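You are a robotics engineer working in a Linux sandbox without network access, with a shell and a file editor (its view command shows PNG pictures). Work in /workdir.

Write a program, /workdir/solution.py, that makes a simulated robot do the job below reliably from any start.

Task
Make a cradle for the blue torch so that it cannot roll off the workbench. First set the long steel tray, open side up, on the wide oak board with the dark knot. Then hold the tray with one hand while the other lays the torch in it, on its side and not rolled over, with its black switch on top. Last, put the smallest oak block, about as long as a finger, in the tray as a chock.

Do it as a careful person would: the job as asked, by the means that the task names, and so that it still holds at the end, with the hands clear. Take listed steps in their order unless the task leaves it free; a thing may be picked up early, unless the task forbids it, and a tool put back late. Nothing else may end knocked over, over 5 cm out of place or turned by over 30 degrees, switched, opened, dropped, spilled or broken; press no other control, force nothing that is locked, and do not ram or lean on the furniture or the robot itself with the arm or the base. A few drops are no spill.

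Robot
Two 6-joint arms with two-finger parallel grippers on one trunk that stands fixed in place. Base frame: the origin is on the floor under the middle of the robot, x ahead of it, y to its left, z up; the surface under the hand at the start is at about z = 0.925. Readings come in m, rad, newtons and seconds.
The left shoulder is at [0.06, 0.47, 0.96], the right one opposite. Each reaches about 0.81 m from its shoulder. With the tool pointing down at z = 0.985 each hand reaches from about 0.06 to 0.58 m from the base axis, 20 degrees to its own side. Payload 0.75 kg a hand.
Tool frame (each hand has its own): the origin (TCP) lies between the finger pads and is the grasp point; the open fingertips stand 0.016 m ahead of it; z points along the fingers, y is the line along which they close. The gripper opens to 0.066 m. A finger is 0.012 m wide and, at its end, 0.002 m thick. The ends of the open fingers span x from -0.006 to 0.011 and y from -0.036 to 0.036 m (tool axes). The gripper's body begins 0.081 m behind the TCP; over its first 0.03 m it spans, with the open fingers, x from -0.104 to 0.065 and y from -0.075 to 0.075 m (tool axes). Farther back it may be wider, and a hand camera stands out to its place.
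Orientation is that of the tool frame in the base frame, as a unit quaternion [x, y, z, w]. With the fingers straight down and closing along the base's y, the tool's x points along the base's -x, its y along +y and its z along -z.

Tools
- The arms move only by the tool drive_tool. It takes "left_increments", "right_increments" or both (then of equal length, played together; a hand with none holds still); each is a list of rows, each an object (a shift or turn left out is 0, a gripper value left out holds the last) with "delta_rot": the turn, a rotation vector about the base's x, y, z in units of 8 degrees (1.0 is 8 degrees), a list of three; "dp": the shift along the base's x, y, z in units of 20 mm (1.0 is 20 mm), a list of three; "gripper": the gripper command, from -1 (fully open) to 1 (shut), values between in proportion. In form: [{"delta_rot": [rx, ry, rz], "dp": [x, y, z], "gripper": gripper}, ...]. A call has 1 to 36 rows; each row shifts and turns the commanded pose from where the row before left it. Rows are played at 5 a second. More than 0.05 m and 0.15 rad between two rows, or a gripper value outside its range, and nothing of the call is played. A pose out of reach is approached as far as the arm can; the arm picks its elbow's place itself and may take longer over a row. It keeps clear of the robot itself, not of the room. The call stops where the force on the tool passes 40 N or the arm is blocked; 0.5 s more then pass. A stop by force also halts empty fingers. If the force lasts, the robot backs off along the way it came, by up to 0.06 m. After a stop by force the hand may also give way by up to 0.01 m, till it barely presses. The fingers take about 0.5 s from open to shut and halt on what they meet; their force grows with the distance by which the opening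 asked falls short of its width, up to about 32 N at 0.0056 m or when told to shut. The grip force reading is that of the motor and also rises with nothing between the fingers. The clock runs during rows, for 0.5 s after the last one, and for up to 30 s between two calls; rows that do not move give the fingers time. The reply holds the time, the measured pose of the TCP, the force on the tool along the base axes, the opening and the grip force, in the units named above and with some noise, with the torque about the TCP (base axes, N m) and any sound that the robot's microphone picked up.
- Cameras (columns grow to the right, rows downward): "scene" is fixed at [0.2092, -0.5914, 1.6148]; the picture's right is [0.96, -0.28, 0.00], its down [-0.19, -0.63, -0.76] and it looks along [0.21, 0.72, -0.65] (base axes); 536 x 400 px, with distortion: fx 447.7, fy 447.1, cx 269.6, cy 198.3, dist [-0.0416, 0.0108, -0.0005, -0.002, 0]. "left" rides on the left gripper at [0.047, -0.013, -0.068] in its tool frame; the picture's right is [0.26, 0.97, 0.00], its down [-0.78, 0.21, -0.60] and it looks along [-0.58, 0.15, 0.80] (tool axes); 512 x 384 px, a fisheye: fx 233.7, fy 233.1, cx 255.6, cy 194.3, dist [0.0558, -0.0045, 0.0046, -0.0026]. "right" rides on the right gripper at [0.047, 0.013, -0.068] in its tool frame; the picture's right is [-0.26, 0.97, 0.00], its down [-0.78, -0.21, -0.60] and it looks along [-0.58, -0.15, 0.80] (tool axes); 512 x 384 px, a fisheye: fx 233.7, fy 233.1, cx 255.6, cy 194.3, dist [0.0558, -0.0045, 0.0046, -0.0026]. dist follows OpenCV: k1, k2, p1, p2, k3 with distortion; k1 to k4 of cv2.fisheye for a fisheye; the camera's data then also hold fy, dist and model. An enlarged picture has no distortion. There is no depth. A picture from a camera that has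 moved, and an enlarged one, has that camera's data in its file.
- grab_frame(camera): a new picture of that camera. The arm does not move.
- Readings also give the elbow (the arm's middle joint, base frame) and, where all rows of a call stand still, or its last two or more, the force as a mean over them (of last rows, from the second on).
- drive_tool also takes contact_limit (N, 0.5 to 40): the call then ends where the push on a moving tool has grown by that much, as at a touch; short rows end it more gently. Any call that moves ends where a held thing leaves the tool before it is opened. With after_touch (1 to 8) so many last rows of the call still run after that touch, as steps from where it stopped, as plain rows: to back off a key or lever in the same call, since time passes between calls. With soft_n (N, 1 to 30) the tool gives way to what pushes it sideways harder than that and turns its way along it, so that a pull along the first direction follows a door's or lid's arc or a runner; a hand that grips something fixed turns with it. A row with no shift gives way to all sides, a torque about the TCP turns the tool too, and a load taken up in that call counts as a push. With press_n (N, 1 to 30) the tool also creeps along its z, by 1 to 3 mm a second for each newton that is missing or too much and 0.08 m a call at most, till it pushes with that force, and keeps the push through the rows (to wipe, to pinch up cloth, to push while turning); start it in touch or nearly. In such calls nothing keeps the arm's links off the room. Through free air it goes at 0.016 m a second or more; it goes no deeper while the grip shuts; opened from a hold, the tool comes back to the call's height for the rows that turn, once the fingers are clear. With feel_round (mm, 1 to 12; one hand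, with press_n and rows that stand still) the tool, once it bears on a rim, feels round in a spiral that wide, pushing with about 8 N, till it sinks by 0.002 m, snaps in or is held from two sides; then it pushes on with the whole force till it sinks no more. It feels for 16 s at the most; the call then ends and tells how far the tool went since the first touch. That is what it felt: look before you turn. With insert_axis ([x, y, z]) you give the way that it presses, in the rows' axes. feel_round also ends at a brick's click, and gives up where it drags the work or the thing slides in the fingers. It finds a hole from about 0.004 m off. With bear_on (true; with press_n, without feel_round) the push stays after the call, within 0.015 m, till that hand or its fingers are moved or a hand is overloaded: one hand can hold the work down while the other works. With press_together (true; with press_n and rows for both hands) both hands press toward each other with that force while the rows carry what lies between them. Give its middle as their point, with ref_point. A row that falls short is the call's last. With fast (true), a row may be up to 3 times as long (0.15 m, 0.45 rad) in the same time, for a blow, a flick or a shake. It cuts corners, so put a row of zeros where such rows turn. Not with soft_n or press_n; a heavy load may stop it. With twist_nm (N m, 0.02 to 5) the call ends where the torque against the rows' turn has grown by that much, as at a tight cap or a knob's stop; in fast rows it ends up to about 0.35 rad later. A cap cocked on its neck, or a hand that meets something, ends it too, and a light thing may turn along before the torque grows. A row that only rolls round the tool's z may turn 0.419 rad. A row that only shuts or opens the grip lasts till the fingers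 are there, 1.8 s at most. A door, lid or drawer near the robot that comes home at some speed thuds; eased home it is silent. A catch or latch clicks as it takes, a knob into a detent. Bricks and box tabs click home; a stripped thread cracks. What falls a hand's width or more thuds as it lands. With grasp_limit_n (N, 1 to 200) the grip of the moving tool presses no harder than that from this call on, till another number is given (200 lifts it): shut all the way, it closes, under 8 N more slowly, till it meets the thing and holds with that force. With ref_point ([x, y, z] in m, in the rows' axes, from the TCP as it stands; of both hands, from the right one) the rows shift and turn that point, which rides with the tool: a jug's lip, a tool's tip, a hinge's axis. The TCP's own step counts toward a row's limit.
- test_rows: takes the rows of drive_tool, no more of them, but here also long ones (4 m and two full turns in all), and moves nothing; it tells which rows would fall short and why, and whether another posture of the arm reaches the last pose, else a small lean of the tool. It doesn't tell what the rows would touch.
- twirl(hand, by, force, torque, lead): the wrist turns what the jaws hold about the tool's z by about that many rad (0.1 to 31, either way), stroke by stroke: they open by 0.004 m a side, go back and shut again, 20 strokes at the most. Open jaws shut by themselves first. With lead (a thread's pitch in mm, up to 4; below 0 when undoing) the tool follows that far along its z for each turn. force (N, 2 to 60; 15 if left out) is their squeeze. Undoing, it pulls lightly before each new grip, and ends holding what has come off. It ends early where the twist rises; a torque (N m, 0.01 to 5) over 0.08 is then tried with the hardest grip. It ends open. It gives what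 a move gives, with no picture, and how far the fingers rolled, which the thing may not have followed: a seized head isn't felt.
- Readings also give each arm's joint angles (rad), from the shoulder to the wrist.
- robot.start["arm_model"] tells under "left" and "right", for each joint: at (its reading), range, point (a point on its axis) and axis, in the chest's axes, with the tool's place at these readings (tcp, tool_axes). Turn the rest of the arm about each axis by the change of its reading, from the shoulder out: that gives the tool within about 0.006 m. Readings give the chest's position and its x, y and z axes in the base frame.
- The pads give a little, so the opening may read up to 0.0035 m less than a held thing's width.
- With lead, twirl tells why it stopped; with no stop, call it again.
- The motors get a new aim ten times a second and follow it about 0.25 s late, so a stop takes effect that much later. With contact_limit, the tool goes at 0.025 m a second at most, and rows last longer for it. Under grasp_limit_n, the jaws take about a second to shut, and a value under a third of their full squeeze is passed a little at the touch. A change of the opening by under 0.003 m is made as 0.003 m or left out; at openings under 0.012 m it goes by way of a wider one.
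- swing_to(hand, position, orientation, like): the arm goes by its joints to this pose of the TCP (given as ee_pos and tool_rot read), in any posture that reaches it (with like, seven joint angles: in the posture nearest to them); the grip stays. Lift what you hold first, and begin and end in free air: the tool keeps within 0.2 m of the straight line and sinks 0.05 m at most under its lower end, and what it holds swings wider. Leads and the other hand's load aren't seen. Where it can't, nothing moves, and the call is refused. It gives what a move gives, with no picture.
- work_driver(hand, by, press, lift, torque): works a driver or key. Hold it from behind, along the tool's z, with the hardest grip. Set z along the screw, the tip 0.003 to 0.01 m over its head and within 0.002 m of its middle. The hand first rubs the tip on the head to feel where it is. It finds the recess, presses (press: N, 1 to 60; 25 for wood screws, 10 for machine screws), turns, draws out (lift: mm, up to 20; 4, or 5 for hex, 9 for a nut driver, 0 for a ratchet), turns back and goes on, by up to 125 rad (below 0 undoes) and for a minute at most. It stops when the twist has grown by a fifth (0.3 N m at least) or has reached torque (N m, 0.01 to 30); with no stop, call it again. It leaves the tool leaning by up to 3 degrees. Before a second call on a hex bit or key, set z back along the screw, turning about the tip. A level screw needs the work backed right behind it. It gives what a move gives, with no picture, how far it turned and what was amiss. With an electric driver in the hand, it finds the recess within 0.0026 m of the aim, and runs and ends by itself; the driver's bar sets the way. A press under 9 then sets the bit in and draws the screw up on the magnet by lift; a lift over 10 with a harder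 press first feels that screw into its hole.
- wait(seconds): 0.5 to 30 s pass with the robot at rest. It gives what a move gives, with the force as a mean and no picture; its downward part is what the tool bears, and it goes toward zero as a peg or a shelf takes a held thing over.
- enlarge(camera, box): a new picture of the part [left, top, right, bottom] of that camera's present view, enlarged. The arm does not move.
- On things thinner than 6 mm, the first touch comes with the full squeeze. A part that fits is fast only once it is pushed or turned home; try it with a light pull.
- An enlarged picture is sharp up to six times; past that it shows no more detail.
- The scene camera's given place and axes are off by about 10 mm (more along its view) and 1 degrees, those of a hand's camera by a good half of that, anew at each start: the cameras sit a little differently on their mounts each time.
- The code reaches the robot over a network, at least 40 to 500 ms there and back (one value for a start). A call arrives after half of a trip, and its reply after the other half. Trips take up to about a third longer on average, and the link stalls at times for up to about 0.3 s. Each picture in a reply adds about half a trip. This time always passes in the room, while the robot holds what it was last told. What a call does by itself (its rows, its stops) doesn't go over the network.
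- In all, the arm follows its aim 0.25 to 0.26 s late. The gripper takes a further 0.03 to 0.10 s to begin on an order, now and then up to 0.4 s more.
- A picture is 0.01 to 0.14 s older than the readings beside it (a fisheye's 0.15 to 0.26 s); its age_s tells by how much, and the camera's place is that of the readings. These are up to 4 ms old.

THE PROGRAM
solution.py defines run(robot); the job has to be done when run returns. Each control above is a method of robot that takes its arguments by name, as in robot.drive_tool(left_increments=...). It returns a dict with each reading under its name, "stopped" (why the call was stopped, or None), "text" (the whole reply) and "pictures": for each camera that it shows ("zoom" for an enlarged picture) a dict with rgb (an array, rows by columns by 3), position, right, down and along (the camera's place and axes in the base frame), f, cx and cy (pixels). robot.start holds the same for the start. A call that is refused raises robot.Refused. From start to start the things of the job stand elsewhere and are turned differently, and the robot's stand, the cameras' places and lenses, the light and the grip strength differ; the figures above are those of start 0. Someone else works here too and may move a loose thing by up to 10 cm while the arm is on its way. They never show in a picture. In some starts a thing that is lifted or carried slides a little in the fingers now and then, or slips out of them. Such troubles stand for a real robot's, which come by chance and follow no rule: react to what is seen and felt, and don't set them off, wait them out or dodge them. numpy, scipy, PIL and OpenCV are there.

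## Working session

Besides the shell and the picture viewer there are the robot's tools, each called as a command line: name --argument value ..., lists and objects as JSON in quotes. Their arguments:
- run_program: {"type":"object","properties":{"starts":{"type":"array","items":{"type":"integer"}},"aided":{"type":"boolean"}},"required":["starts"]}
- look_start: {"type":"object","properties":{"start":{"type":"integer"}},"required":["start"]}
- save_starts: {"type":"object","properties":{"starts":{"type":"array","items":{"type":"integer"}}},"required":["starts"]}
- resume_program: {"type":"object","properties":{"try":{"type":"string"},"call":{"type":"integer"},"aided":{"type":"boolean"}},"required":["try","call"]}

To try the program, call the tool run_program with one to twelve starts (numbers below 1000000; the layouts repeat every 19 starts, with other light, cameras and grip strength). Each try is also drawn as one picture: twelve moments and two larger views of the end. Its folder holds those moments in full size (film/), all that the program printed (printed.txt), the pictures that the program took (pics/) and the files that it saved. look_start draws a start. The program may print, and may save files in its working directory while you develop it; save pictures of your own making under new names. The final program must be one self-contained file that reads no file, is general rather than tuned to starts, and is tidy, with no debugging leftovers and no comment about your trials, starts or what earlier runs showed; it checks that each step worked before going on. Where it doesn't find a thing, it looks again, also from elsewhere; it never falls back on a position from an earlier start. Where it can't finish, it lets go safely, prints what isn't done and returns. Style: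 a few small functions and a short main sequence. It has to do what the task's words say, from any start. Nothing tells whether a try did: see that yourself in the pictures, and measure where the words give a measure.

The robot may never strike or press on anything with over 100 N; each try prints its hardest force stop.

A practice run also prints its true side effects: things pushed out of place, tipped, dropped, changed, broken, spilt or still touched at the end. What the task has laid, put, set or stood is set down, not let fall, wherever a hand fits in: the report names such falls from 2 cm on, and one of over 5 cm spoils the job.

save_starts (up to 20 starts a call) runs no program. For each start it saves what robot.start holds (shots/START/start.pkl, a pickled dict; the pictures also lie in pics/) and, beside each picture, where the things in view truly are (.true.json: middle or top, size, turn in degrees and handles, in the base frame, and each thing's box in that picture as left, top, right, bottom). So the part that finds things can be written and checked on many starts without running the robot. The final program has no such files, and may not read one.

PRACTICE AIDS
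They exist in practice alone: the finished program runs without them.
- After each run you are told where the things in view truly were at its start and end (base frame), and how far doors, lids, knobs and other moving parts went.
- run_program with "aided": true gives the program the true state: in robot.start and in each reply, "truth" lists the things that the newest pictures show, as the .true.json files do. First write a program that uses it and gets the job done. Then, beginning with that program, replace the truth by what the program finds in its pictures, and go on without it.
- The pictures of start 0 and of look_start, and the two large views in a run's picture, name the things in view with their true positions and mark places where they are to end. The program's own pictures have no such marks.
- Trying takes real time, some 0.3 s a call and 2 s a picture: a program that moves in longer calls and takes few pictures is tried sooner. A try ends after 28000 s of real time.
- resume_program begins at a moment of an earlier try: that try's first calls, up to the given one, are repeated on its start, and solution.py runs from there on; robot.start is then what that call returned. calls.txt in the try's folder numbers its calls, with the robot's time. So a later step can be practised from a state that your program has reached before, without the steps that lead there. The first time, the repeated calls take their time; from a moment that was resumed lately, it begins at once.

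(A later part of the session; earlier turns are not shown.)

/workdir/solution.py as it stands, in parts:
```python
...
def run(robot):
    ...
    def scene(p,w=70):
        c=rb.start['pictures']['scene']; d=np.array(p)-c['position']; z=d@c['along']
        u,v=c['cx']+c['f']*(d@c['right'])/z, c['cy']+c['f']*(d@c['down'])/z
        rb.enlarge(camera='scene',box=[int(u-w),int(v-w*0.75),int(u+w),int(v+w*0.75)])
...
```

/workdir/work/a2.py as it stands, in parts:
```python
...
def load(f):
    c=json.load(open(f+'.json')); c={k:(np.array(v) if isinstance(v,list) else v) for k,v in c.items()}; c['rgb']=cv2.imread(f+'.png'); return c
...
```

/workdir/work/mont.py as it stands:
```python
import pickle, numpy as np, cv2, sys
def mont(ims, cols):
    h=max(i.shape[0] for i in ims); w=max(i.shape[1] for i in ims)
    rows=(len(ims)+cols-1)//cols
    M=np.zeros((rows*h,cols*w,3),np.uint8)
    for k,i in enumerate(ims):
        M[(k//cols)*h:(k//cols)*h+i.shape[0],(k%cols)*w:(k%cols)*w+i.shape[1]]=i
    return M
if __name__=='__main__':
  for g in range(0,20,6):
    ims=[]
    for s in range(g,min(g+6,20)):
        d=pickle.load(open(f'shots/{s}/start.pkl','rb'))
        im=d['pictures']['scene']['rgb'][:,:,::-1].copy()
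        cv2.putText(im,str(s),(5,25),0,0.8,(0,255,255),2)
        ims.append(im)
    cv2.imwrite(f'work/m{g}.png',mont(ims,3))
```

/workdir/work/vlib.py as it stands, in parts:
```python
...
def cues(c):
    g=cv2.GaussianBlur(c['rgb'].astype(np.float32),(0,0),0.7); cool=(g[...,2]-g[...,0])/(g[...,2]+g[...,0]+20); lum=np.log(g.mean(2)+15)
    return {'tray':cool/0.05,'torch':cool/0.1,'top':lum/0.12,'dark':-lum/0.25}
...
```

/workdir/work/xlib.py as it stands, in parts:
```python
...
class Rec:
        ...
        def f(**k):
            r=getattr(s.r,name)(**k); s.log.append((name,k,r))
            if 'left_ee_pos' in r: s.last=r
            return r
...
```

View /workdir/work/s.png

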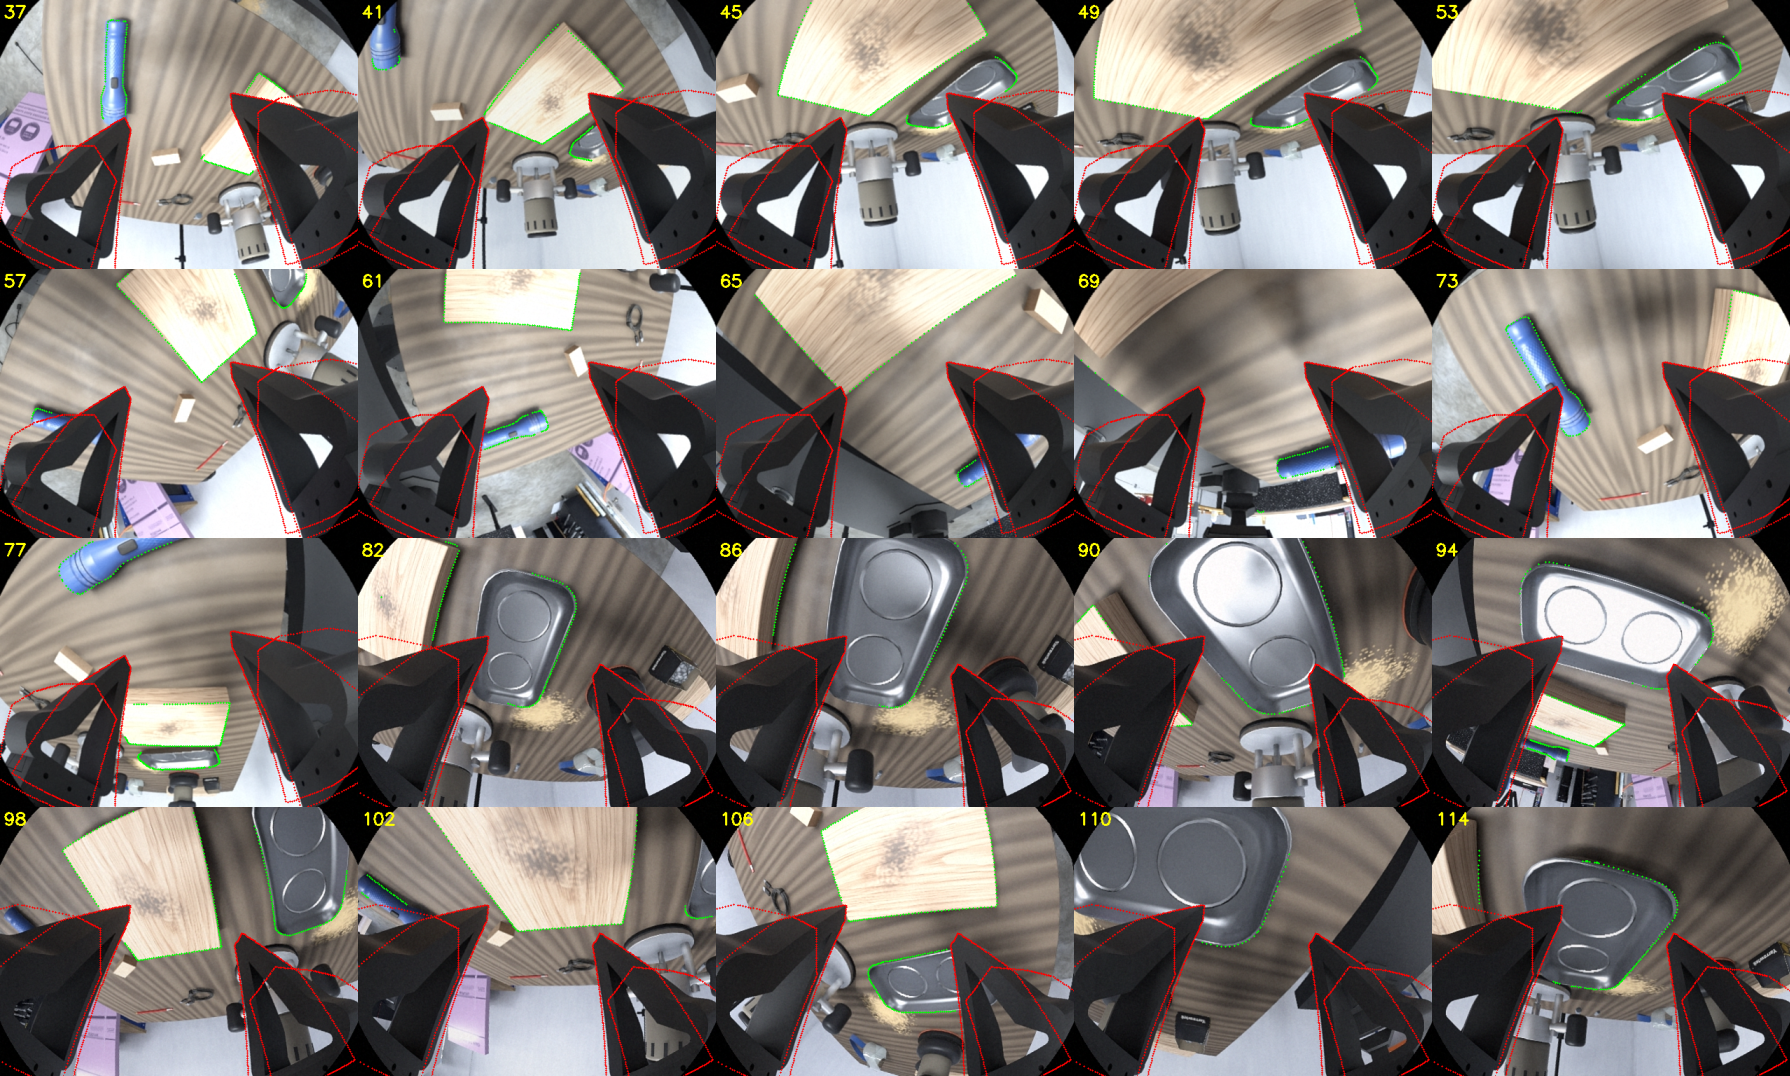

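```bash
cd /workdir
mkdir -p src; cat > src/10_geometry.py <<'E'
"""Cradle a torch: tray onto the board, torch into the held tray, block beside it.

Things are found by fitting their outlines in the pictures. Each hand steers by its
own camera, because the arm's readings are several millimetres and degrees off.
"""
import itertools

import cv2
import numpy as np
from scipy.optimize import least_squares
from scipy.spatial import ConvexHull
from scipy.spatial.transform import Rotation

DEG = np.pi / 180
UP = np.array([0.0, 0.0, 1.0])
BENCH_Z = 0.925


class Trouble(Exception):
    """A step did not work."""


# ---------------------------------------------------------------- geometry

def turn(x=0.0, y=0.0, z=0.0):
    """The rotation matrix of a rotation vector."""
    return cv2.Rodrigues(np.array([x, y, z], float))[0]


def turn_vector(matrix):
    return Rotation.from_matrix(matrix).as_rotvec()


def frame(position=(0, 0, 0), rotation=np.eye(3)):
    pose = np.eye(4)
    pose[:3, :3], pose[:3, 3] = rotation, position
    return pose


def flat(x, y, z, yaw):
    return frame((x, y, z), turn(z=yaw))


def inverse(pose):
    return frame(-pose[:3, :3].T @ pose[:3, 3], pose[:3, :3].T)


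def apply(pose, points):
    return np.asarray(points, float) @ pose[:3, :3].T + pose[:3, 3]


def raised(pose, height):
    return frame(height * UP) @ pose


def about(point, rotation):
    """The motion that turns things about a point."""
    return frame(point - rotation @ point, rotation)


def yaw_of(pose):
    return np.arctan2(pose[1, 0], pose[0, 0])


def wrap(angle, period=2 * np.pi):
    return (angle + period / 2) % period - period / 2


def unit(vectors):
    return vectors / (np.linalg.norm(vectors, axis=-1, keepdims=True) + 1e-12)


def corners(xs, ys, zs):
    return np.array(list(itertools.product(xs, ys, zs)), float)


class Solid:
    """A convex body, given by points on it."""

    def __init__(self, *points):
        self.points = np.vstack(points)
        hull = ConvexHull(self.points)
        self.planes = hull.equations
        self.faces = np.c_[np.repeat(np.arange(len(hull.simplices)), 3), hull.neighbors.ravel()]
        self.edges = hull.simplices[:, [[1, 2], [0, 2], [0, 1]]].reshape(-1, 2)

    def outline(self, eye, step):
        """Points on the outline seen from the eye, with their tangents and outward normals."""
        front = (self.planes[:, :3] @ eye + self.planes[:, 3] > 0)[self.faces]
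        start, end = self.points[self.edges[front[:, 0] & ~front[:, 1]].T]
        lengths = np.linalg.norm(end - start, axis=1)
        ends = np.cumsum(lengths)
        along = np.arange(step / 2, lengths.sum(), step)
        edge = np.searchsorted(ends, along)
        tangents = unit(end - start)[edge]
        points = end[edge] - tangents * (ends[edge] - along)[:, None]
        normals = unit(np.cross(tangents, points - eye))
        normals *= np.sign(np.sum(normals * (points - self.points.mean(0)), 1))[:, None]
        return np.stack([points, tangents, normals])

    def hides(self, eye, points, margin, reach=1.0):
        """Whether the rays from the eye to the points pass through the body."""
        slope = (points - eye) @ self.planes[:, :3].T + 1e-12
        crossing = (margin - self.planes[:, :3] @ eye - self.planes[:, 3]) / slope
        enters = np.where(slope < 0, crossing, 0).max(-1)
        leaves = np.where(slope > 0, crossing, reach).min(-1)
        return np.maximum(enters, 0) < np.minimum(leaves, reach)

    def distance(self, points):
        """How far the points lie outside the body, at least."""
        return (points @ self.planes[:, :3].T + self.planes[:, 3]).max(-1)


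def rounded_ring(length, width, radius, z):
    angles = (np.linspace(0, 1, 6) + np.arange(4)[:, None]) * np.pi / 2
    centres = np.array([[1, 1], [-1, 1], [-1, -1], [1, -1]]) * [length / 2 - radius, width / 2 - radius]
    ring = centres[:, None] + radius * np.stack([np.cos(angles), np.sin(angles)], -1)
    return np.c_[ring.reshape(-1, 2), np.full(angles.size, z)]


def lathe(*profile):
    """Points on a body of revolution about x, from (x, radius) pairs."""
    angles = np.arange(24) * np.pi / 12
    return np.array([[x, r * np.cos(a), r * np.sin(a)] for x, r in profile for a in angles])


def slab(length, width, bottom, top):
    return Solid(corners((-length / 2, length / 2), (-width / 2, width / 2), (bottom, top)))


# ---------------------------------------------------------------- the things

class Thing:
    """A thing's shape, lying along x with its foot at the origin, and how it shows."""

    def __init__(self, name, cue, level, solids, period=np.pi):
        self.name, self.cue, self.level, self.solids, self.period = name, cue, level, solids, period
        self.radius = max(np.linalg.norm(s.points[:, :2], axis=1).max() for s in solids)

    def outline(self, pose, eye):
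        """Outline points, tangents and normals in the frame that pose and eye are given in."""
        eye, parts = apply(inverse(pose), eye), []
        for solid in self.solids:
            part = solid.outline(eye, self.radius / 30)
            for other in self.solids:
                if other is not solid:
                    part = part[:, ~other.hides(eye, part[0], -0.0003, reach=9)]
            parts.append(part)
        points, tangents, normals = np.concatenate(parts, 1) @ pose[:3, :3].T
        return points + pose[:3, 3], tangents, normals


TORCH_AXIS = frame((0, 0, 0.0193), turn(y=-2.9 * DEG))
TORCH = Thing("torch", "blue", 0.02, [
    Solid(apply(TORCH_AXIS, lathe((-0.0825, 0.013), (-0.0805, 0.015), (0.024, 0.015)))),
    Solid(apply(TORCH_AXIS, lathe((0.021, 0.015), (0.042, 0.022), (0.0825, 0.022))))], 2 * np.pi)
TRAY = Thing("tray", "steel", 0.023, [
    Solid(rounded_ring(0.225, 0.125, 0.036, 0.0232), rounded_ring(0.207, 0.107, 0.027, 0.002))])
BOARD = Thing("board", "pale", 0.038, [slab(0.2, 0.14, 0.0378, 0.038)])
BLOCK = Thing("block", "pale", 0.02, [slab(0.06, 0.03, 0.0198, 0.02)])

E
cat > src/20_vision.py <<'E'

# ---------------------------------------------------------------- seeing

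def sample(image, pixels):
    pixels = pixels.astype(np.float32)
    return cv2.remap(image, pixels[..., 0], pixels[..., 1], cv2.INTER_LINEAR, borderMode=cv2.BORDER_REPLICATE)


class View:
    """A picture, its camera's pose, and the (pose, solid) pairs known to be in the way."""

    def __init__(self, picture, pose=None, covers=()):
        self.picture, self.covers = picture, list(covers)
        axes = np.transpose([picture["right"], picture["down"], picture["along"]])
        self.pose = frame(picture["position"], axes) if pose is None else pose
        red, green, blue = cv2.split(cv2.GaussianBlur(picture["rgb"].astype(np.float32), (0, 0), 0.7))
        cool = (blue - red) / (blue + red + 20)
        # Each cue is higher on its thing than around it; a step of 1 is a faint edge.
        self.cues = {"blue": np.clip(cool, 0, 0.3) / 0.06, "steel": np.clip(cool, -0.16, 0.05) / 0.03,
                     "pale": np.log(blue + 15) / 0.1, "dark": -np.log(green + 15) / 0.2}

    @property
    def eye(self):
        return self.pose[:3, 3]

    def project(self, points):
        lens = self.picture
        x, y, z = np.moveaxis(apply(inverse(self.pose), points), -1, 0)
        if lens.get("model") == "fisheye":
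            radius = np.hypot(x, y) + 1e-12
            angle = np.minimum(np.arctan2(radius, z), 1.5)
            scale = angle * np.polyval([*lens["dist"][::-1], 1], angle ** 2) / radius
            x, y = x * scale, y * scale
        else:
            x, y = x / np.maximum(z, 1e-3), y / np.maximum(z, 1e-3)
            k1, k2, p1, p2, k3 = lens.get("dist", np.zeros(5))
            r2 = np.minimum(x * x + y * y, 1.5)
            scale = np.polyval([k3, k2, k1, 1], r2)
            x, y = (x * scale + 2 * p1 * x * y + p2 * (r2 + 2 * x * x),
                    y * scale + 2 * p2 * x * y + p1 * (r2 + 2 * y * y))
        return np.stack([lens["cx"] + lens["f"] * x, lens["cy"] + lens.get("fy", lens["f"]) * y], -1)

    def shows(self, points):
        """Whether the points lie in the picture, with nothing known in front of them."""
        lens, pixels = self.picture, self.project(points)
        shown = np.all((pixels > 3) & (pixels < np.array(lens["rgb"].shape[1::-1]) - 4), -1)
        if lens.get("model") == "fisheye":
            shown &= np.linalg.norm(pixels - [lens["cx"], lens["cy"]], axis=-1) < 1.11 * lens["f"]
        for pose, solid in self.covers:
            local = inverse(pose)
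            shown &= ~solid.hides(apply(local, self.eye), apply(local, points), 0.0015)
        return shown

    def edges(self, cue, points, tangents, normals, reach):
        """For each outline point the best edge within reach pixels: place, normal, strength."""
        pixels = self.project(points)
        along = unit(self.project(points + 1e-4 * tangents) - pixels)
        across = along[:, ::-1] * [1, -1]
        across *= np.sign(np.sum(across * (self.project(points + 1e-4 * normals) - pixels), 1))[:, None]
        span = 4 if reach > 4 else 3
        steps = np.arange(-2 * reach - span, 2 * reach + span + 1) / 2
        lines = pixels[:, None] + steps[:, None] * across[:, None]
        profiles = np.mean([sample(self.cues[cue], lines + k * along[:, None]) for k in (-1.5, 0, 1.5)], 0)
        drops, steps = profiles[:, :-2 * span] - profiles[:, 2 * span:], steps[span:-span]
        best = np.clip(np.argmax(drops * np.exp(-0.3 * (steps / reach) ** 2), 1), 1, len(steps) - 2)
        before, peak, after = (drops[np.arange(len(best)), best + k] for k in (-1, 0, 1))
        shift = np.clip((before - after) / np.minimum(2 * (before - 2 * peak + after), -1e-9), -1, 1)
        return pixels + across * (steps[best] + shift / 2)[:, None], across, peak


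def search(view, thing, guess, spread, yaw_spread, count=3):
    """The flat poses around a guess at which the picture best matches the thing's outline."""
    cell = max(thing.radius / 45, 0.002, max(spread) / 200)
    blur, rim = 1.6, int(1.4 * thing.radius / cell) + 4
    height = guess[2, 3] + thing.level
    xs, ys = (np.arange(-int(s / cell) - rim, int(s / cell) + rim + 1) * cell for s in spread)
    grid = np.stack(np.meshgrid(guess[0, 3] + xs, guess[1, 3] + ys, height), -1)[:, :, 0]
    top = cv2.GaussianBlur(sample(view.cues[thing.cue], view.project(grid)), (0, 0), blur)
    slope = -np.array(np.gradient(top)[::-1])
    slope *= view.shows(grid) / np.sqrt(np.sum(slope ** 2, 0) + (0.6 / blur) ** 2)
    step = 2.5 * cell / thing.radius
    yaws = yaw_of(guess) + step * np.arange(-int(yaw_spread / step), int(yaw_spread / step) + 1)
    scores = []
    for yaw in yaws:
        points, _, normals = thing.outline(flat(*guess[:3, 3], yaw), view.eye)
        shadow = view.eye + (points - view.eye) * (height - view.eye[2]) / (points[:, 2:] - view.eye[2])
        columns, rows = np.clip(np.rint((shadow - guess[:3, 3])[:, :2] / cell).astype(int), -rim, rim).T + rim
        score = 0
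        for component, weights in zip(slope, unit(normals[:, :2]).T):
            stencil = np.zeros((2 * rim + 1, 2 * rim + 1), np.float32)
            np.add.at(stencil, (rows, columns), weights / len(points))
            score = score + cv2.matchTemplate(component.astype(np.float32), stencil, cv2.TM_CCORR)
        scores.append(score)
    scores, found, near = np.array(scores), [], int(0.012 / cell)
    for _ in range(count):
        k, row, column = np.unravel_index(np.argmax(scores), scores.shape)
        found.append((scores[k, row, column], flat(*grid[row + rim, column + rim, :2], guess[2, 3], yaws[k])))
        alike = np.abs(wrap(yaws - yaws[k], thing.period)) < 0.5
        scores[alike, max(row - near, 0):row + near + 1, max(column - near, 0):column + near + 1] = -1
    return found


class Fit:
    """A thing's outline fitted to a picture, starting from a guess.

    The guess may slide and turn flat (giving pose), and then rise and tilt about the pivot
    (by skew). slack holds the likely sizes of the slide, turn, rise and tilt.
    """

    def __init__(self, view, thing, guess, pivot, slack, reaches=(10, 6, 3, 3)):
        def unpack(x):
            return (frame((x[0], x[1], 0)) @ about(guess[:3, 3], turn(z=x[2])),
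                    raised(about(pivot, turn(x[4], x[5])), x[3]))

        def misses(x):
            slide, skew = unpack(x * scale)
            return np.sum((view.project(apply(skew @ slide, points)) - pixels) * across, 1)

        scale, x = np.array(slack)[[0, 0, 1, 2, 3, 3]], np.zeros(6)
        self.pose, self.skew, self.matched, self.support = guess, np.eye(4), 0.0, 0.0
        for reach in reaches:
            slide, skew = unpack(x * scale)
            outline = np.array(thing.outline(skew @ slide @ guess, view.eye))
            shown = view.shows(outline[0]) if outline.size else np.zeros(0, bool)
            if shown.sum() < 12:
                return
            pixels, across, strength = view.edges(thing.cue, *outline[:, shown], reach)
            pixels, across = pixels[strength > 1], across[strength > 1]
            points = apply(inverse(skew @ slide), outline[0, shown][strength > 1])
            for _ in range(4):
                miss = misses(x)
                slopes = np.transpose([(misses(x + 1e-3 * e) - miss) / 1e-3 for e in np.eye(6)])
                weighted = slopes.T * 0.25 / (1 + (miss / max(reach / 3, 1)) ** 2) ** 2
                knowledge = weighted @ slopes + np.eye(6)
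                x = x - np.linalg.solve(knowledge, weighted @ miss + x)
        slide, self.skew = unpack(x * scale)
        self.pose = slide @ guess
        good = np.sum(np.abs(misses(x)) < 1.5)
        self.matched, self.support = good / len(shown), good / shown.sum()
        self.doubt = np.sqrt(np.diag(np.linalg.inv(knowledge))) * scale
        self.strain = np.linalg.norm(x[3:])

E
cat > work/build.py <<'E'
import glob,sys
parts=sorted(glob.glob('/workdir/src/*.py'))
src=''.join(open(p).read() for p in parts).rstrip()+'\n'
open('/workdir/work/core.py','w').write(src)
if len(sys.argv)>1:
    extra=''.join('\n\n'+open(a).read() for a in sys.argv[1:] if a!='final')
    open('/workdir/solution.py','w').write(src+extra)
E
cat > work/t_scene.py <<'E'
import sys; sys.path.insert(0,'work')
from core import *
import pickle,json,time,glob
from mont import mont
N={'magnetic parts tray':(TRAY,90),'thick oak sample':(BOARD,90),'torch':(TORCH,0),'oak scrap':(BLOCK,0)}
def draw(im,v,th,pose,col=(0,255,0)):
    for u in v.project(th.outline(pose,v.eye)[0]): cv2.circle(im,tuple(np.round(u).astype(int)),0,col,-1)
if __name__=='__main__':
  for s in sorted(int(p.split('/')[1]) for p in glob.glob('shots/*')):
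    d=pickle.load(open(f'shots/{s}/start.pkl','rb')); v=View(d['pictures']['scene']); t0=time.time(); line=f'{s:3d} '
    T={t['name']:t for t in json.load(open(f'shots/{s}/pics/000_scene.true.json'))['things']}
    for n,(th,o) in N.items():
        c=search(v,th,flat(0.52,0.0,BENCH_Z,0),(0.3,0.52),th.period/2,4)
        F=[Fit(v,th,p,v.eye,(0.01,0.1,0.015,0.012),(3,2,2)) for sc,p in c]
        if n not in T: line+=f'| {th.name} none '; continue
        t=T[n]; e=[np.linalg.norm(f.pose[:2,3]-t['centre'][:2]) for f in F]; ye=[wrap(yaw_of(f.pose)-(t['yaw']+o)*DEG,th.period)/DEG for f in F]
        ok=[a<0.05 and abs(b)<15 for a,b in zip(e,ye)]; bad=[i for i in range(4) if not ok[i]]
        line+=f'| {th.name} {"ok " if ok[0] else "BAD"} {e[0]*1000:3.0f} {ye[0]:3.0f} {c[0][0]:.2f}/{F[0].matched:.2f} ('+(f'{max(c[i][0] for i in bad):.2f}/{max(F[i].matched for i in bad):.2f}' if bad else '')+') '
    print(line,f'{time.time()-t0:.1f}s')
E
python3 work/build.py; python3 work/t_scene.py
```

```text
  0 | tray ok   20  -0 0.76/0.73 () | board ok   11   0 0.91/1.00 (0.55/0.60) | torch ok    5   1 0.90/1.00 () | block ok    8  -0 0.92/1.00 (0.82/0.81)  2.4s
  1 | tray ok    9  -1 0.80/0.65 () | board ok   15  -1 0.86/1.00 (0.50/0.64) | torch ok    2  -0 0.83/0.89 (0.77/0.62) | block ok   11  -0 0.90/1.00 (0.80/0.83)  2.2s
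  2 | tray ok   21   1 0.71/0.82 () | board ok    5   1 0.94/1.00 () | torch ok    8   1 0.85/1.00 () | block ok    7   1 0.90/1.00 (0.82/0.82)  2.3s
  3 | tray ok   26  -1 0.76/0.76 (0.42/0.34) | board ok   30  -1 0.91/0.99 (0.60/0.74) | torch ok   25  -1 0.79/0.88 (0.67/0.59) | block ok   27   0 0.86/0.99 (0.80/0.91)  2.3s
  4 | tray ok   33   0 0.86/0.87 () | board ok   16   1 0.92/1.00 (0.65/0.68) | torch ok   24   1 0.88/1.00 (0.63/0.65) | block ok   15   1 0.91/1.00 (0.76/0.79)  2.4s
  5 | tray ok   11   1 0.78/1.00 (0.51/0.59) | board ok    2   1 0.93/0.99 (0.63/0.61) | torch ok    5   0 0.89/1.00 (0.70/0.62) | block ok    6   3 0.87/1.00 (0.79/0.88)  2.3s
  6 | tray ok   26   0 0.67/0.45 (0.44/0.42) | board ok   23  -0 0.93/0.99 (0.54/0.45) | torch ok   21   1 0.90/1.00 (0.69/0.66) | block ok   27   0 0.86/0.98 (0.76/0.90)  2.4s
  7 | tray ok   10   1 0.72/0.70 () | board ok   10   0 0.93/1.00 (0.58/0.56) | torch ok   19   1 0.83/0.98 (0.66/0.61) | block ok   17  -0 0.90/0.99 (0.82/0.82)  2.3s
  8 | tray ok   38   2 0.81/1.00 () | board ok   29   1 0.92/1.00 (0.57/0.66) | torch ok   31   1 0.89/0.91 (0.72/0.55) | block ok   33   0 0.89/1.00 (0.78/0.66)  2.0s
  9 | tray ok   20   1 0.85/0.86 () | board ok    5   0 0.92/1.00 (0.62/0.71) | torch ok    9   1 0.87/1.00 () | block ok    3   0 0.91/1.00 (0.80/0.81)  2.1s
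 10 | tray ok   19   0 0.86/0.96 () | board ok   17  -0 0.93/1.00 (0.53/0.71) | torch ok   17   1 0.84/0.94 (0.67/0.57) | block ok   15  -1 0.88/1.00 (0.79/0.90)  2.4s
 11 | tray ok    8  -0 0.80/0.90 (0.58/0.47) | board ok   10   0 0.93/1.00 (0.56/0.63) | torch ok    1   1 0.84/0.99 (0.64/0.60) | block ok    7  -0 0.90/0.99 (0.79/0.71)  2.4s
 12 | tray ok    9   2 0.84/1.00 () | board ok    8   1 0.95/1.00 (0.58/0.66) | torch ok   10   1 0.88/0.99 (0.70/0.64) | block ok   13   1 0.90/1.00 (0.76/0.83)  2.3s
 13 | tray ok   19  -0 0.86/0.99 () | board ok   13  -1 0.94/1.00 (0.55/0.61) | torch ok    1  -0 0.80/0.89 (0.62/0.55) | block ok    7  -1 0.89/0.99 (0.83/0.68)  2.3s
 14 | tray ok   20  -0 0.71/0.71 () | board ok   17  -0 0.92/1.00 (0.58/0.50) | torch ok   22  -0 0.82/0.94 (0.66/0.57) | block ok   25  -1 0.89/0.99 (0.82/0.86)  2.3s
 15 | tray ok   14  -0 0.79/1.00 () | board ok   17  -0 0.91/0.99 (0.66/0.64) | torch ok   30   0 0.77/0.91 (0.64/0.66) | block ok   23   2 0.86/0.99 (0.75/0.76)  2.4s
 16 | tray ok   11   1 0.80/0.77 () | board ok    9   0 0.91/1.00 () | torch ok   11   1 0.84/0.97 (0.68/0.59) | block ok   11   1 0.90/1.00 (0.76/0.80)  2.3s
 17 | tray ok   22   1 0.79/0.94 () | board ok   18   1 0.93/1.00 (0.64/0.60) | torch ok   19   3 0.83/0.97 (0.69/0.71) | block ok   20  -1 0.88/0.99 (0.74/0.81)  2.5s
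 18 | tray ok   19   1 0.76/0.93 () | board ok   21  -0 0.89/0.94 (0.66/0.62) | torch ok   29   1 0.83/1.00 (0.70/0.60) | block ok   24  -1 0.88/1.00 (0.82/0.83)  2.5s
 19 | tray BAD 158  78 0.31/0.33 (0.31/0.33) | board ok    7  -1 0.82/0.99 (0.59/0.57) | torch ok    9   1 0.77/0.81 (0.70/0.61) | block ok    8   1 0.73/0.93 (0.69/0.66)  2.4s
```

save_starts --starts '[20,21,22,23,24,25,26,27,28,29,30,31,32,33,34,35,36,37,38,39]'

```text
shots/20: start.pkl, pics/000_scene.true.json, pics/000_right.true.json, pics/000_left.true.json
shots/21: start.pkl, pics/000_scene.true.json, pics/000_right.true.json, pics/000_left.true.json
shots/22: start.pkl, pics/000_scene.true.json, pics/000_right.true.json, pics/000_left.true.json
shots/23: start.pkl, pics/000_scene.true.json, pics/000_right.true.json, pics/000_left.true.json
shots/24: start.pkl, pics/000_scene.true.json, pics/000_right.true.json, pics/000_left.true.json
shots/25: start.pkl, pics/000_scene.true.json, pics/000_right.true.json, pics/000_left.true.json
shots/26: start.pkl, pics/000_scene.true.json, pics/000_right.true.json, pics/000_left.true.json
shots/27: start.pkl, pics/000_scene.true.json, pics/000_right.true.json, pics/000_left.true.json
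shots/28: start.pkl, pics/000_scene.true.json, pics/000_right.true.json, pics/000_left.true.json
shots/29: start.pkl, pics/000_scene.true.json, pics/000_right.true.json, pics/000_left.true.json
shots/30: start.pkl, pics/000_scene.true.json, pics/000_right.true.json, pics/000_left.true.json
shots/31: start.pkl, pics/000_scene.true.json, pics/000_right.true.json, pics/000_left.true.json
shots/32: start.pkl, pics/000_scene.true.json, pics/000_right.true.json, pics/000_left.true.json
shots/33: start.pkl, pics/000_scene.true.json, pics/000_right.true.json, pics/000_left.true.json
shots/34: start.pkl, pics/000_scene.true.json, pics/000_right.true.json, pics/000_left.true.json
shots/35: start.pkl, pics/000_scene.true.json, pics/000_right.true.json, pics/000_left.true.json
shots/36: start.pkl, pics/000_scene.true.json, pics/000_right.true.json, pics/000_left.true.json
shots/37: start.pkl, pics/000_scene.true.json, pics/000_right.true.json, pics/000_left.true.json
shots/38: start.pkl, pics/000_scene.true.json, pics/000_right.true.json, pics/000_left.true.json
shots/39: start.pkl, pics/000_scene.true.json, pics/000_right.true.json, pics/000_left.true.json
```

save_starts --starts '[40,41,42,43,44,45,46,47,48,49,50,51,52,53,54,55,56,57,58,59]'

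```text
shots/40: start.pkl, pics/000_scene.true.json, pics/000_right.true.json, pics/000_left.true.json
shots/41: start.pkl, pics/000_scene.true.json, pics/000_right.true.json, pics/000_left.true.json
shots/42: start.pkl, pics/000_scene.true.json, pics/000_right.true.json, pics/000_left.true.json
shots/43: start.pkl, pics/000_scene.true.json, pics/000_right.true.json, pics/000_left.true.json
shots/44: start.pkl, pics/000_scene.true.json, pics/000_right.true.json, pics/000_left.true.json
shots/45: start.pkl, pics/000_scene.true.json, pics/000_right.true.json, pics/000_left.true.json
shots/46: start.pkl, pics/000_scene.true.json, pics/000_right.true.json, pics/000_left.true.json
shots/47: start.pkl, pics/000_scene.true.json, pics/000_right.true.json, pics/000_left.true.json
shots/48: start.pkl, pics/000_scene.true.json, pics/000_right.true.json, pics/000_left.true.json
shots/49: start.pkl, pics/000_scene.true.json, pics/000_right.true.json, pics/000_left.true.json
shots/50: start.pkl, pics/000_scene.true.json, pics/000_right.true.json, pics/000_left.true.json
shots/51: start.pkl, pics/000_scene.true.json, pics/000_right.true.json, pics/000_left.true.json
shots/52: start.pkl, pics/000_scene.true.json, pics/000_right.true.json, pics/000_left.true.json
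shots/53: start.pkl, pics/000_scene.true.json, pics/000_right.true.json, pics/000_left.true.json
shots/54: start.pkl, pics/000_scene.true.json, pics/000_right.true.json, pics/000_left.true.json
shots/55: start.pkl, pics/000_scene.true.json, pics/000_right.true.json, pics/000_left.true.json
shots/56: start.pkl, pics/000_scene.true.json, pics/000_right.true.json, pics/000_left.true.json
shots/57: start.pkl, pics/000_scene.true.json, pics/000_right.true.json, pics/000_left.true.json
shots/58: start.pkl, pics/000_scene.true.json, pics/000_right.true.json, pics/000_left.true.json
shots/59: start.pkl, pics/000_scene.true.json, pics/000_right.true.json, pics/000_left.true.json
```

```bash
cd /workdir
python3 work/t_scene.py | tail -41 | awk '/BAD|none/'; python3 - <<'E'
import pickle,numpy as np,cv2,sys,json
sys.path.insert(0,'work')
from core import *
for s in range(60):
    d=pickle.load(open(f'shots/{s}/start.pkl','rb')); o=f'{s} '
    for c in ('scene','right'):
        v=View(d['pictures'][c]); P=corners(np.linspace(.45,.7,20),np.linspace(-.3,-.1,20),[.925]); P=P[v.shows(P)]
        rgb=np.median(sample(v.picture['rgb'].astype(np.float32),v.project(P)[None]).reshape(-1,3),0)
        o+=f'{c} {rgb.round()} {(rgb[2]-rgb[0])/(rgb[2]+rgb[0]+20):.2f}  '
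    if s%2: print(o)
E
```

```text
 19 | tray BAD 158  78 0.31/0.33 (0.31/0.33) | board ok    7  -1 0.82/0.99 (0.59/0.57) | torch ok    9   1 0.77/0.81 (0.70/0.61) | block ok    8   1 0.73/0.93 (0.69/0.66)  2.2s
 38 | tray ok   29   1 0.79/0.94 () | board ok   21   1 0.92/0.94 (0.74/0.78) | torch ok   24   1 0.89/1.00 (0.71/0.60) | block BAD 727 -16 0.90/0.68 (0.90/0.88)  2.4s
 40 | tray ok   31  -4 0.39/0.29 (0.32/0.39) | board ok   33  -1 0.86/0.80 () | torch ok   41  -8 0.77/0.81 (0.76/0.79) | block BAD  50  -2 0.86/0.99 (0.86/0.99)  2.3s
 51 | tray ok   30  -0 0.57/0.51 (0.39/0.28) | board ok   25   0 0.93/1.00 (0.53/0.55) | torch ok   49   1 0.83/0.98 (0.73/0.83) | block BAD  50   1 0.89/0.99 (0.89/0.99)  2.8s
1 scene [157. 152. 145.] -0.04  right [183. 173. 166.] -0.04  
3 scene [175. 165. 158.] -0.05  right [169. 158. 150.] -0.06  
5 scene [149. 143. 135.] -0.05  right [148. 151. 146.] -0.00  
7 scene [168. 162. 158.] -0.03  right [178. 162. 147.] -0.09  
9 scene [160. 150. 144.] -0.05  right [167. 158. 147.] -0.06  
11 scene [129. 120. 112.] -0.07  right [179. 171. 159.] -0.05  
13 scene [152. 139. 130.] -0.07  right [193. 179. 161.] -0.08  
15 scene [174. 162. 154.] -0.06  right [147. 142. 136.] -0.04  
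17 scene [168. 159. 152.] -0.05  right [183. 172. 160.] -0.06  
19 scene [200. 206. 206.] 0.01  right [202. 188. 175.] -0.07  
21 scene [173. 166. 159.] -0.04  right [139. 138. 131.] -0.03  
23 scene [163. 157. 149.] -0.04  right [178. 169. 161.] -0.05  
25 scene [147. 149. 148.] 0.01  right [148. 141. 135.] -0.04  
27 scene [166. 158. 150.] -0.05  right [179. 168. 160.] -0.05  
29 scene [149. 141. 142.] -0.02  right [153. 142. 132.] -0.07  
31 scene [182. 167. 150.] -0.09  right [167. 161. 151.] -0.05  
33 scene [150. 143. 138.] -0.04  right [172. 166. 158.] -0.04  
35 scene [156. 141. 134.] -0.07  right [130. 123. 116.] -0.05  
37 scene [179. 171. 165.] -0.04  right [178. 167. 159.] -0.05  
39 scene [175. 169. 159.] -0.05  right [177. 168. 162.] -0.04  
41 scene [146. 136. 125.] -0.07  right [145. 135. 123.] -0.07  
43 scene [166. 162. 162.] -0.01  right [150. 145. 134.] -0.05  
45 scene [182. 174. 168.] -0.04  right [185. 174. 166.] -0.05  
47 scene [150. 144. 137.] -0.04  right [157. 150. 142.] -0.05  
49 scene [161. 157. 150.] -0.03  right [151. 142. 135.] -0.05  
51 scene [167. 167. 164.] -0.01  right [163. 150. 140.] -0.07  
53 scene [180. 174. 168.] -0.03  right [157. 140. 131.] -0.09  
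55 scene [170. 161. 153.] -0.05  right [153. 153. 147.] -0.02  
57 scene [175. 171. 167.] -0.02  right [167. 159. 148.] -0.06  
59 scene [191. 175. 163.] -0.07  right [176. 165. 151.] -0.07  
```

```bash
cd /workdir; cat > work/v2.py <<'E'
import cv2,numpy as np,sys,pickle
sys.path.insert(0,'work')
from mont import mont
a=[];b=[]
for s in sys.argv[2:]:
    im=pickle.load(open(f'shots/{s}/start.pkl','rb'))['pictures'][sys.argv[1]]['rgb'][:,:,::-1].copy(); g=cv2.GaussianBlur(im.astype(np.float32),(0,0),0.8)
    w=(g[...,2]-g[...,0])/(g[...,2]+g[...,0]+20)
    a.append(im); b.append(cv2.applyColorMap(np.clip(128+w*700,0,255).astype(np.uint8),cv2.COLORMAP_TURBO))
cv2.imwrite('work/s.png',cv2.resize(mont(a+b,len(a)),None,fx=0.85,fy=0.85,interpolation=cv2.INTER_AREA))
E
python3 work/v2.py scene 19 38 40 51
```

```text
(no output)
```

View /workdir/work/s.png

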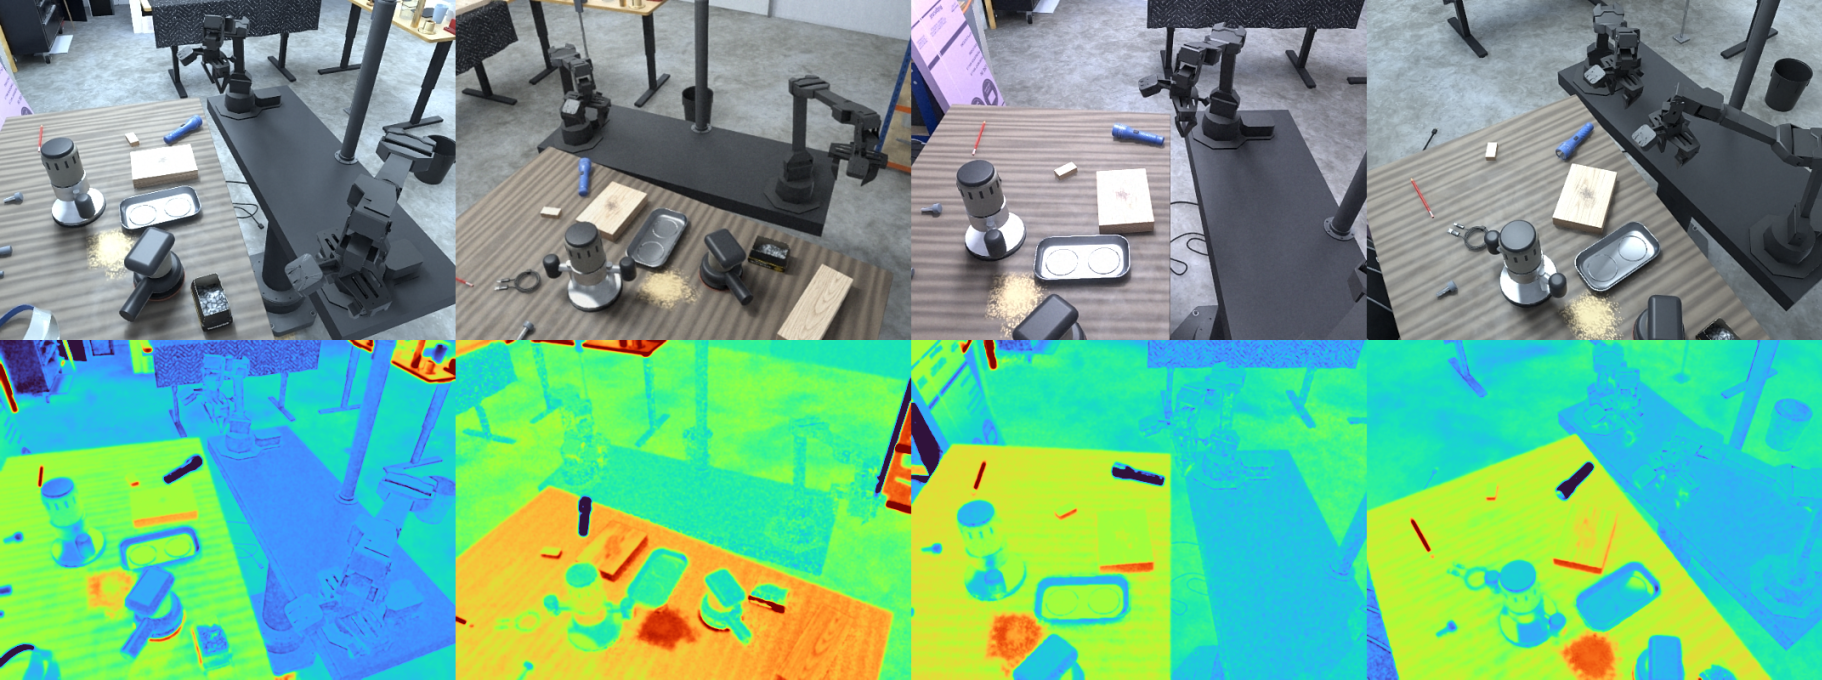

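```bash
cd /workdir; python3 - <<'E'
import re
p='src/20_vision.py'; s=open(p).read()
old=s[s.index('        cool = (blue - red)'):s.index('    @property\n    def eye')]
new='''        cool = (blue - red) / (blue + red + 20)
        bench = corners(np.arange(0.3, 0.8, 0.015), np.arange(-0.4, 0.5, 0.015), [BENCH_Z])
        bench = bench[self.shows(bench)]
        cool -= np.percentile(sample(cool, self.project(bench)[None]) if len(bench) else cool, 30)
        # Each cue is higher on its thing than around it; a step of 1 is a faint edge.
        self.cues = {"blue": np.clip(cool, 0.1, 0.35) / 0.04, "steel": np.clip(cool, -0.01, 0.22) / 0.022,
                     "pale": np.log(blue + 15) / 0.1, "dark": -np.log(green + 15) / 0.2}
        self.wood = ((cool < 0.055) | (red > 215)).astype(np.float32)

'''
s=s.replace(old,new)
s=s.replace('''    top = cv2.GaussianBlur(sample(view.cues[thing.cue], view.project(grid)), (0, 0), blur)
    slope = -np.array(np.gradient(top)[::-1])
    slope *= view.shows(grid) / np.sqrt(np.sum(slope ** 2, 0) + (0.6 / blur) ** 2)
''','''    pixels = view.project(grid)
    slope = -np.array(np.gradient(cv2.GaussianBlur(sample(view.cues[thing.cue], pixels), (0, 0), blur))[::-1])
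    slope *= view.shows(grid) / np.sqrt(np.sum(slope ** 2, 0) + (0.6 / blur) ** 2)
    if thing.cue == "pale":
        slope *= cv2.erode(sample(view.wood, pixels), np.ones((3, 3)))
''')
open(p,'w').write(s)
E
sed -i 's/a<0.05 and/a<0.06 and/' work/t_scene.py; python3 work/build.py; python3 work/t_scene.py > work/o.txt; grep -E "BAD|none" work/o.txt; awk 'NR%3==2' work/o.txt
```

```text
  1 | tray ok   15  -1 0.86/0.52 () | board ok   15  -1 0.86/1.00 (0.50/0.64) | torch ok    4  -0 0.85/0.88 (0.81/0.61) | block ok   11  -0 0.90/1.00 (0.57/0.58)  3.2s
  4 | tray ok   29   0 0.93/0.95 () | board ok   16   1 0.92/1.00 () | torch ok   25   1 0.91/1.00 (0.67/0.65) | block ok   15   1 0.91/1.00 (0.62/0.80)  3.8s
  7 | tray ok   10   1 0.89/0.70 () | board ok   10   0 0.93/1.00 () | torch ok   23   1 0.88/0.94 (0.67/0.54) | block ok   17  -0 0.90/0.99 (0.59/0.65)  3.0s
 10 | tray ok   18   0 0.93/0.98 () | board ok   17  -0 0.93/1.00 () | torch ok   15   1 0.83/0.83 (0.66/0.54) | block ok   15  -1 0.88/1.00 (0.55/0.63)  2.2s
 13 | tray ok   19  -0 0.91/0.98 () | board ok   13  -1 0.94/1.00 () | torch ok    1  -0 0.84/0.89 (0.66/0.55) | block ok    7  -1 0.89/0.99 (0.54/0.66)  2.6s
 16 | tray ok    3   1 0.89/0.77 () | board ok    9   0 0.91/1.00 () | torch ok    9   1 0.86/0.96 (0.70/0.60) | block ok   11   1 0.90/1.00 (0.63/0.81)  2.3s
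 19 | tray ok   11  -1 0.75/0.70 (0.46/0.45) | board ok    7  -1 0.82/0.99 () | torch ok    8   4 0.74/0.53 (0.67/0.63) | block ok    8   1 0.73/0.93 (0.65/0.66)  5.5s
 22 | tray ok   24   1 0.94/0.99 () | board ok   24   1 0.94/1.00 () | torch ok   33   2 0.85/0.96 (0.71/0.55) | block ok   28   1 0.89/1.00 (0.61/0.52)  5.4s
 25 | tray ok   11   0 0.92/0.91 () | board ok   10   0 0.92/1.00 (0.54/0.58) | torch ok   15   1 0.93/0.84 (0.76/0.47) | block ok   13   0 0.87/0.99 (0.61/0.86)  4.0s
 28 | tray ok    8   0 0.92/0.95 () | board ok    8   0 0.95/1.00 () | torch ok   19   0 0.88/0.99 (0.74/0.60) | block ok   11  -1 0.88/0.99 (0.55/0.76)  5.3s
 31 | tray ok    7   0 0.94/0.68 () | board ok    9   0 0.94/0.99 () | torch ok   10   1 0.86/0.98 (0.65/0.43) | block ok   14   1 0.90/1.00 (0.61/0.58)  6.0s
 34 | tray ok   24   0 0.91/1.00 () | board ok   13   0 0.92/1.00 () | torch ok   11   1 0.92/1.00 (0.80/0.68) | block ok   12   1 0.91/1.00 (0.62/0.61)  6.0s
 37 | tray ok   32   1 0.94/0.95 () | board ok   28   1 0.95/1.00 (0.57/0.53) | torch ok   19  -0 0.87/1.00 (0.74/0.59) | block ok   31   0 0.91/0.99 (0.56/0.52)  5.2s
 40 | tray ok   36  -2 0.79/0.84 (0.39/0.38) | board ok   33  -1 0.86/0.80 () | torch ok   45  -5 0.80/0.68 (0.78/0.69) | block ok   50  -2 0.86/0.99 (0.60/0.67)  5.4s
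 43 | tray ok    8   0 0.89/0.78 () | board ok   16  -0 0.90/1.00 () | torch ok   19  -1 0.92/0.85 (0.69/0.64) | block ok   15   1 0.87/0.99 (0.61/0.60)  5.4s
 46 | tray ok    6  -1 0.89/0.94 () | board ok    5  -0 0.93/1.00 () | torch ok    7  -0 0.85/0.88 (0.68/0.57) | block ok   10   0 0.87/1.00 (0.61/0.75)  5.3s
 49 | tray ok   24  -1 0.86/0.94 (0.55/0.41) | board ok   19  -0 0.84/0.94 (0.52/0.62) | torch ok   20   0 0.82/0.89 () | block ok   19  -0 0.89/0.99 (0.56/0.73)  6.0s
 52 | tray ok   22  -1 0.91/0.86 () | board ok    3  -0 0.91/1.00 () | torch ok   15  -0 0.91/1.00 (0.69/0.62) | block ok    6  -1 0.91/1.00 (0.58/0.80)  5.5s
 55 | tray ok   12  -0 0.74/0.78 () | board ok    7  -1 0.95/0.99 (0.58/0.65) | torch ok   20   0 0.94/0.97 (0.77/0.57) | block ok   11  -0 0.90/1.00 (0.66/0.62)  2.9s
 58 | tray ok   14  -1 0.78/0.83 (0.49/0.68) | board ok   13   0 0.85/0.99 () | torch ok   41   1 0.71/0.72 (0.59/0.49) | block ok   35   2 0.83/0.96 (0.57/0.71)  3.2s
```

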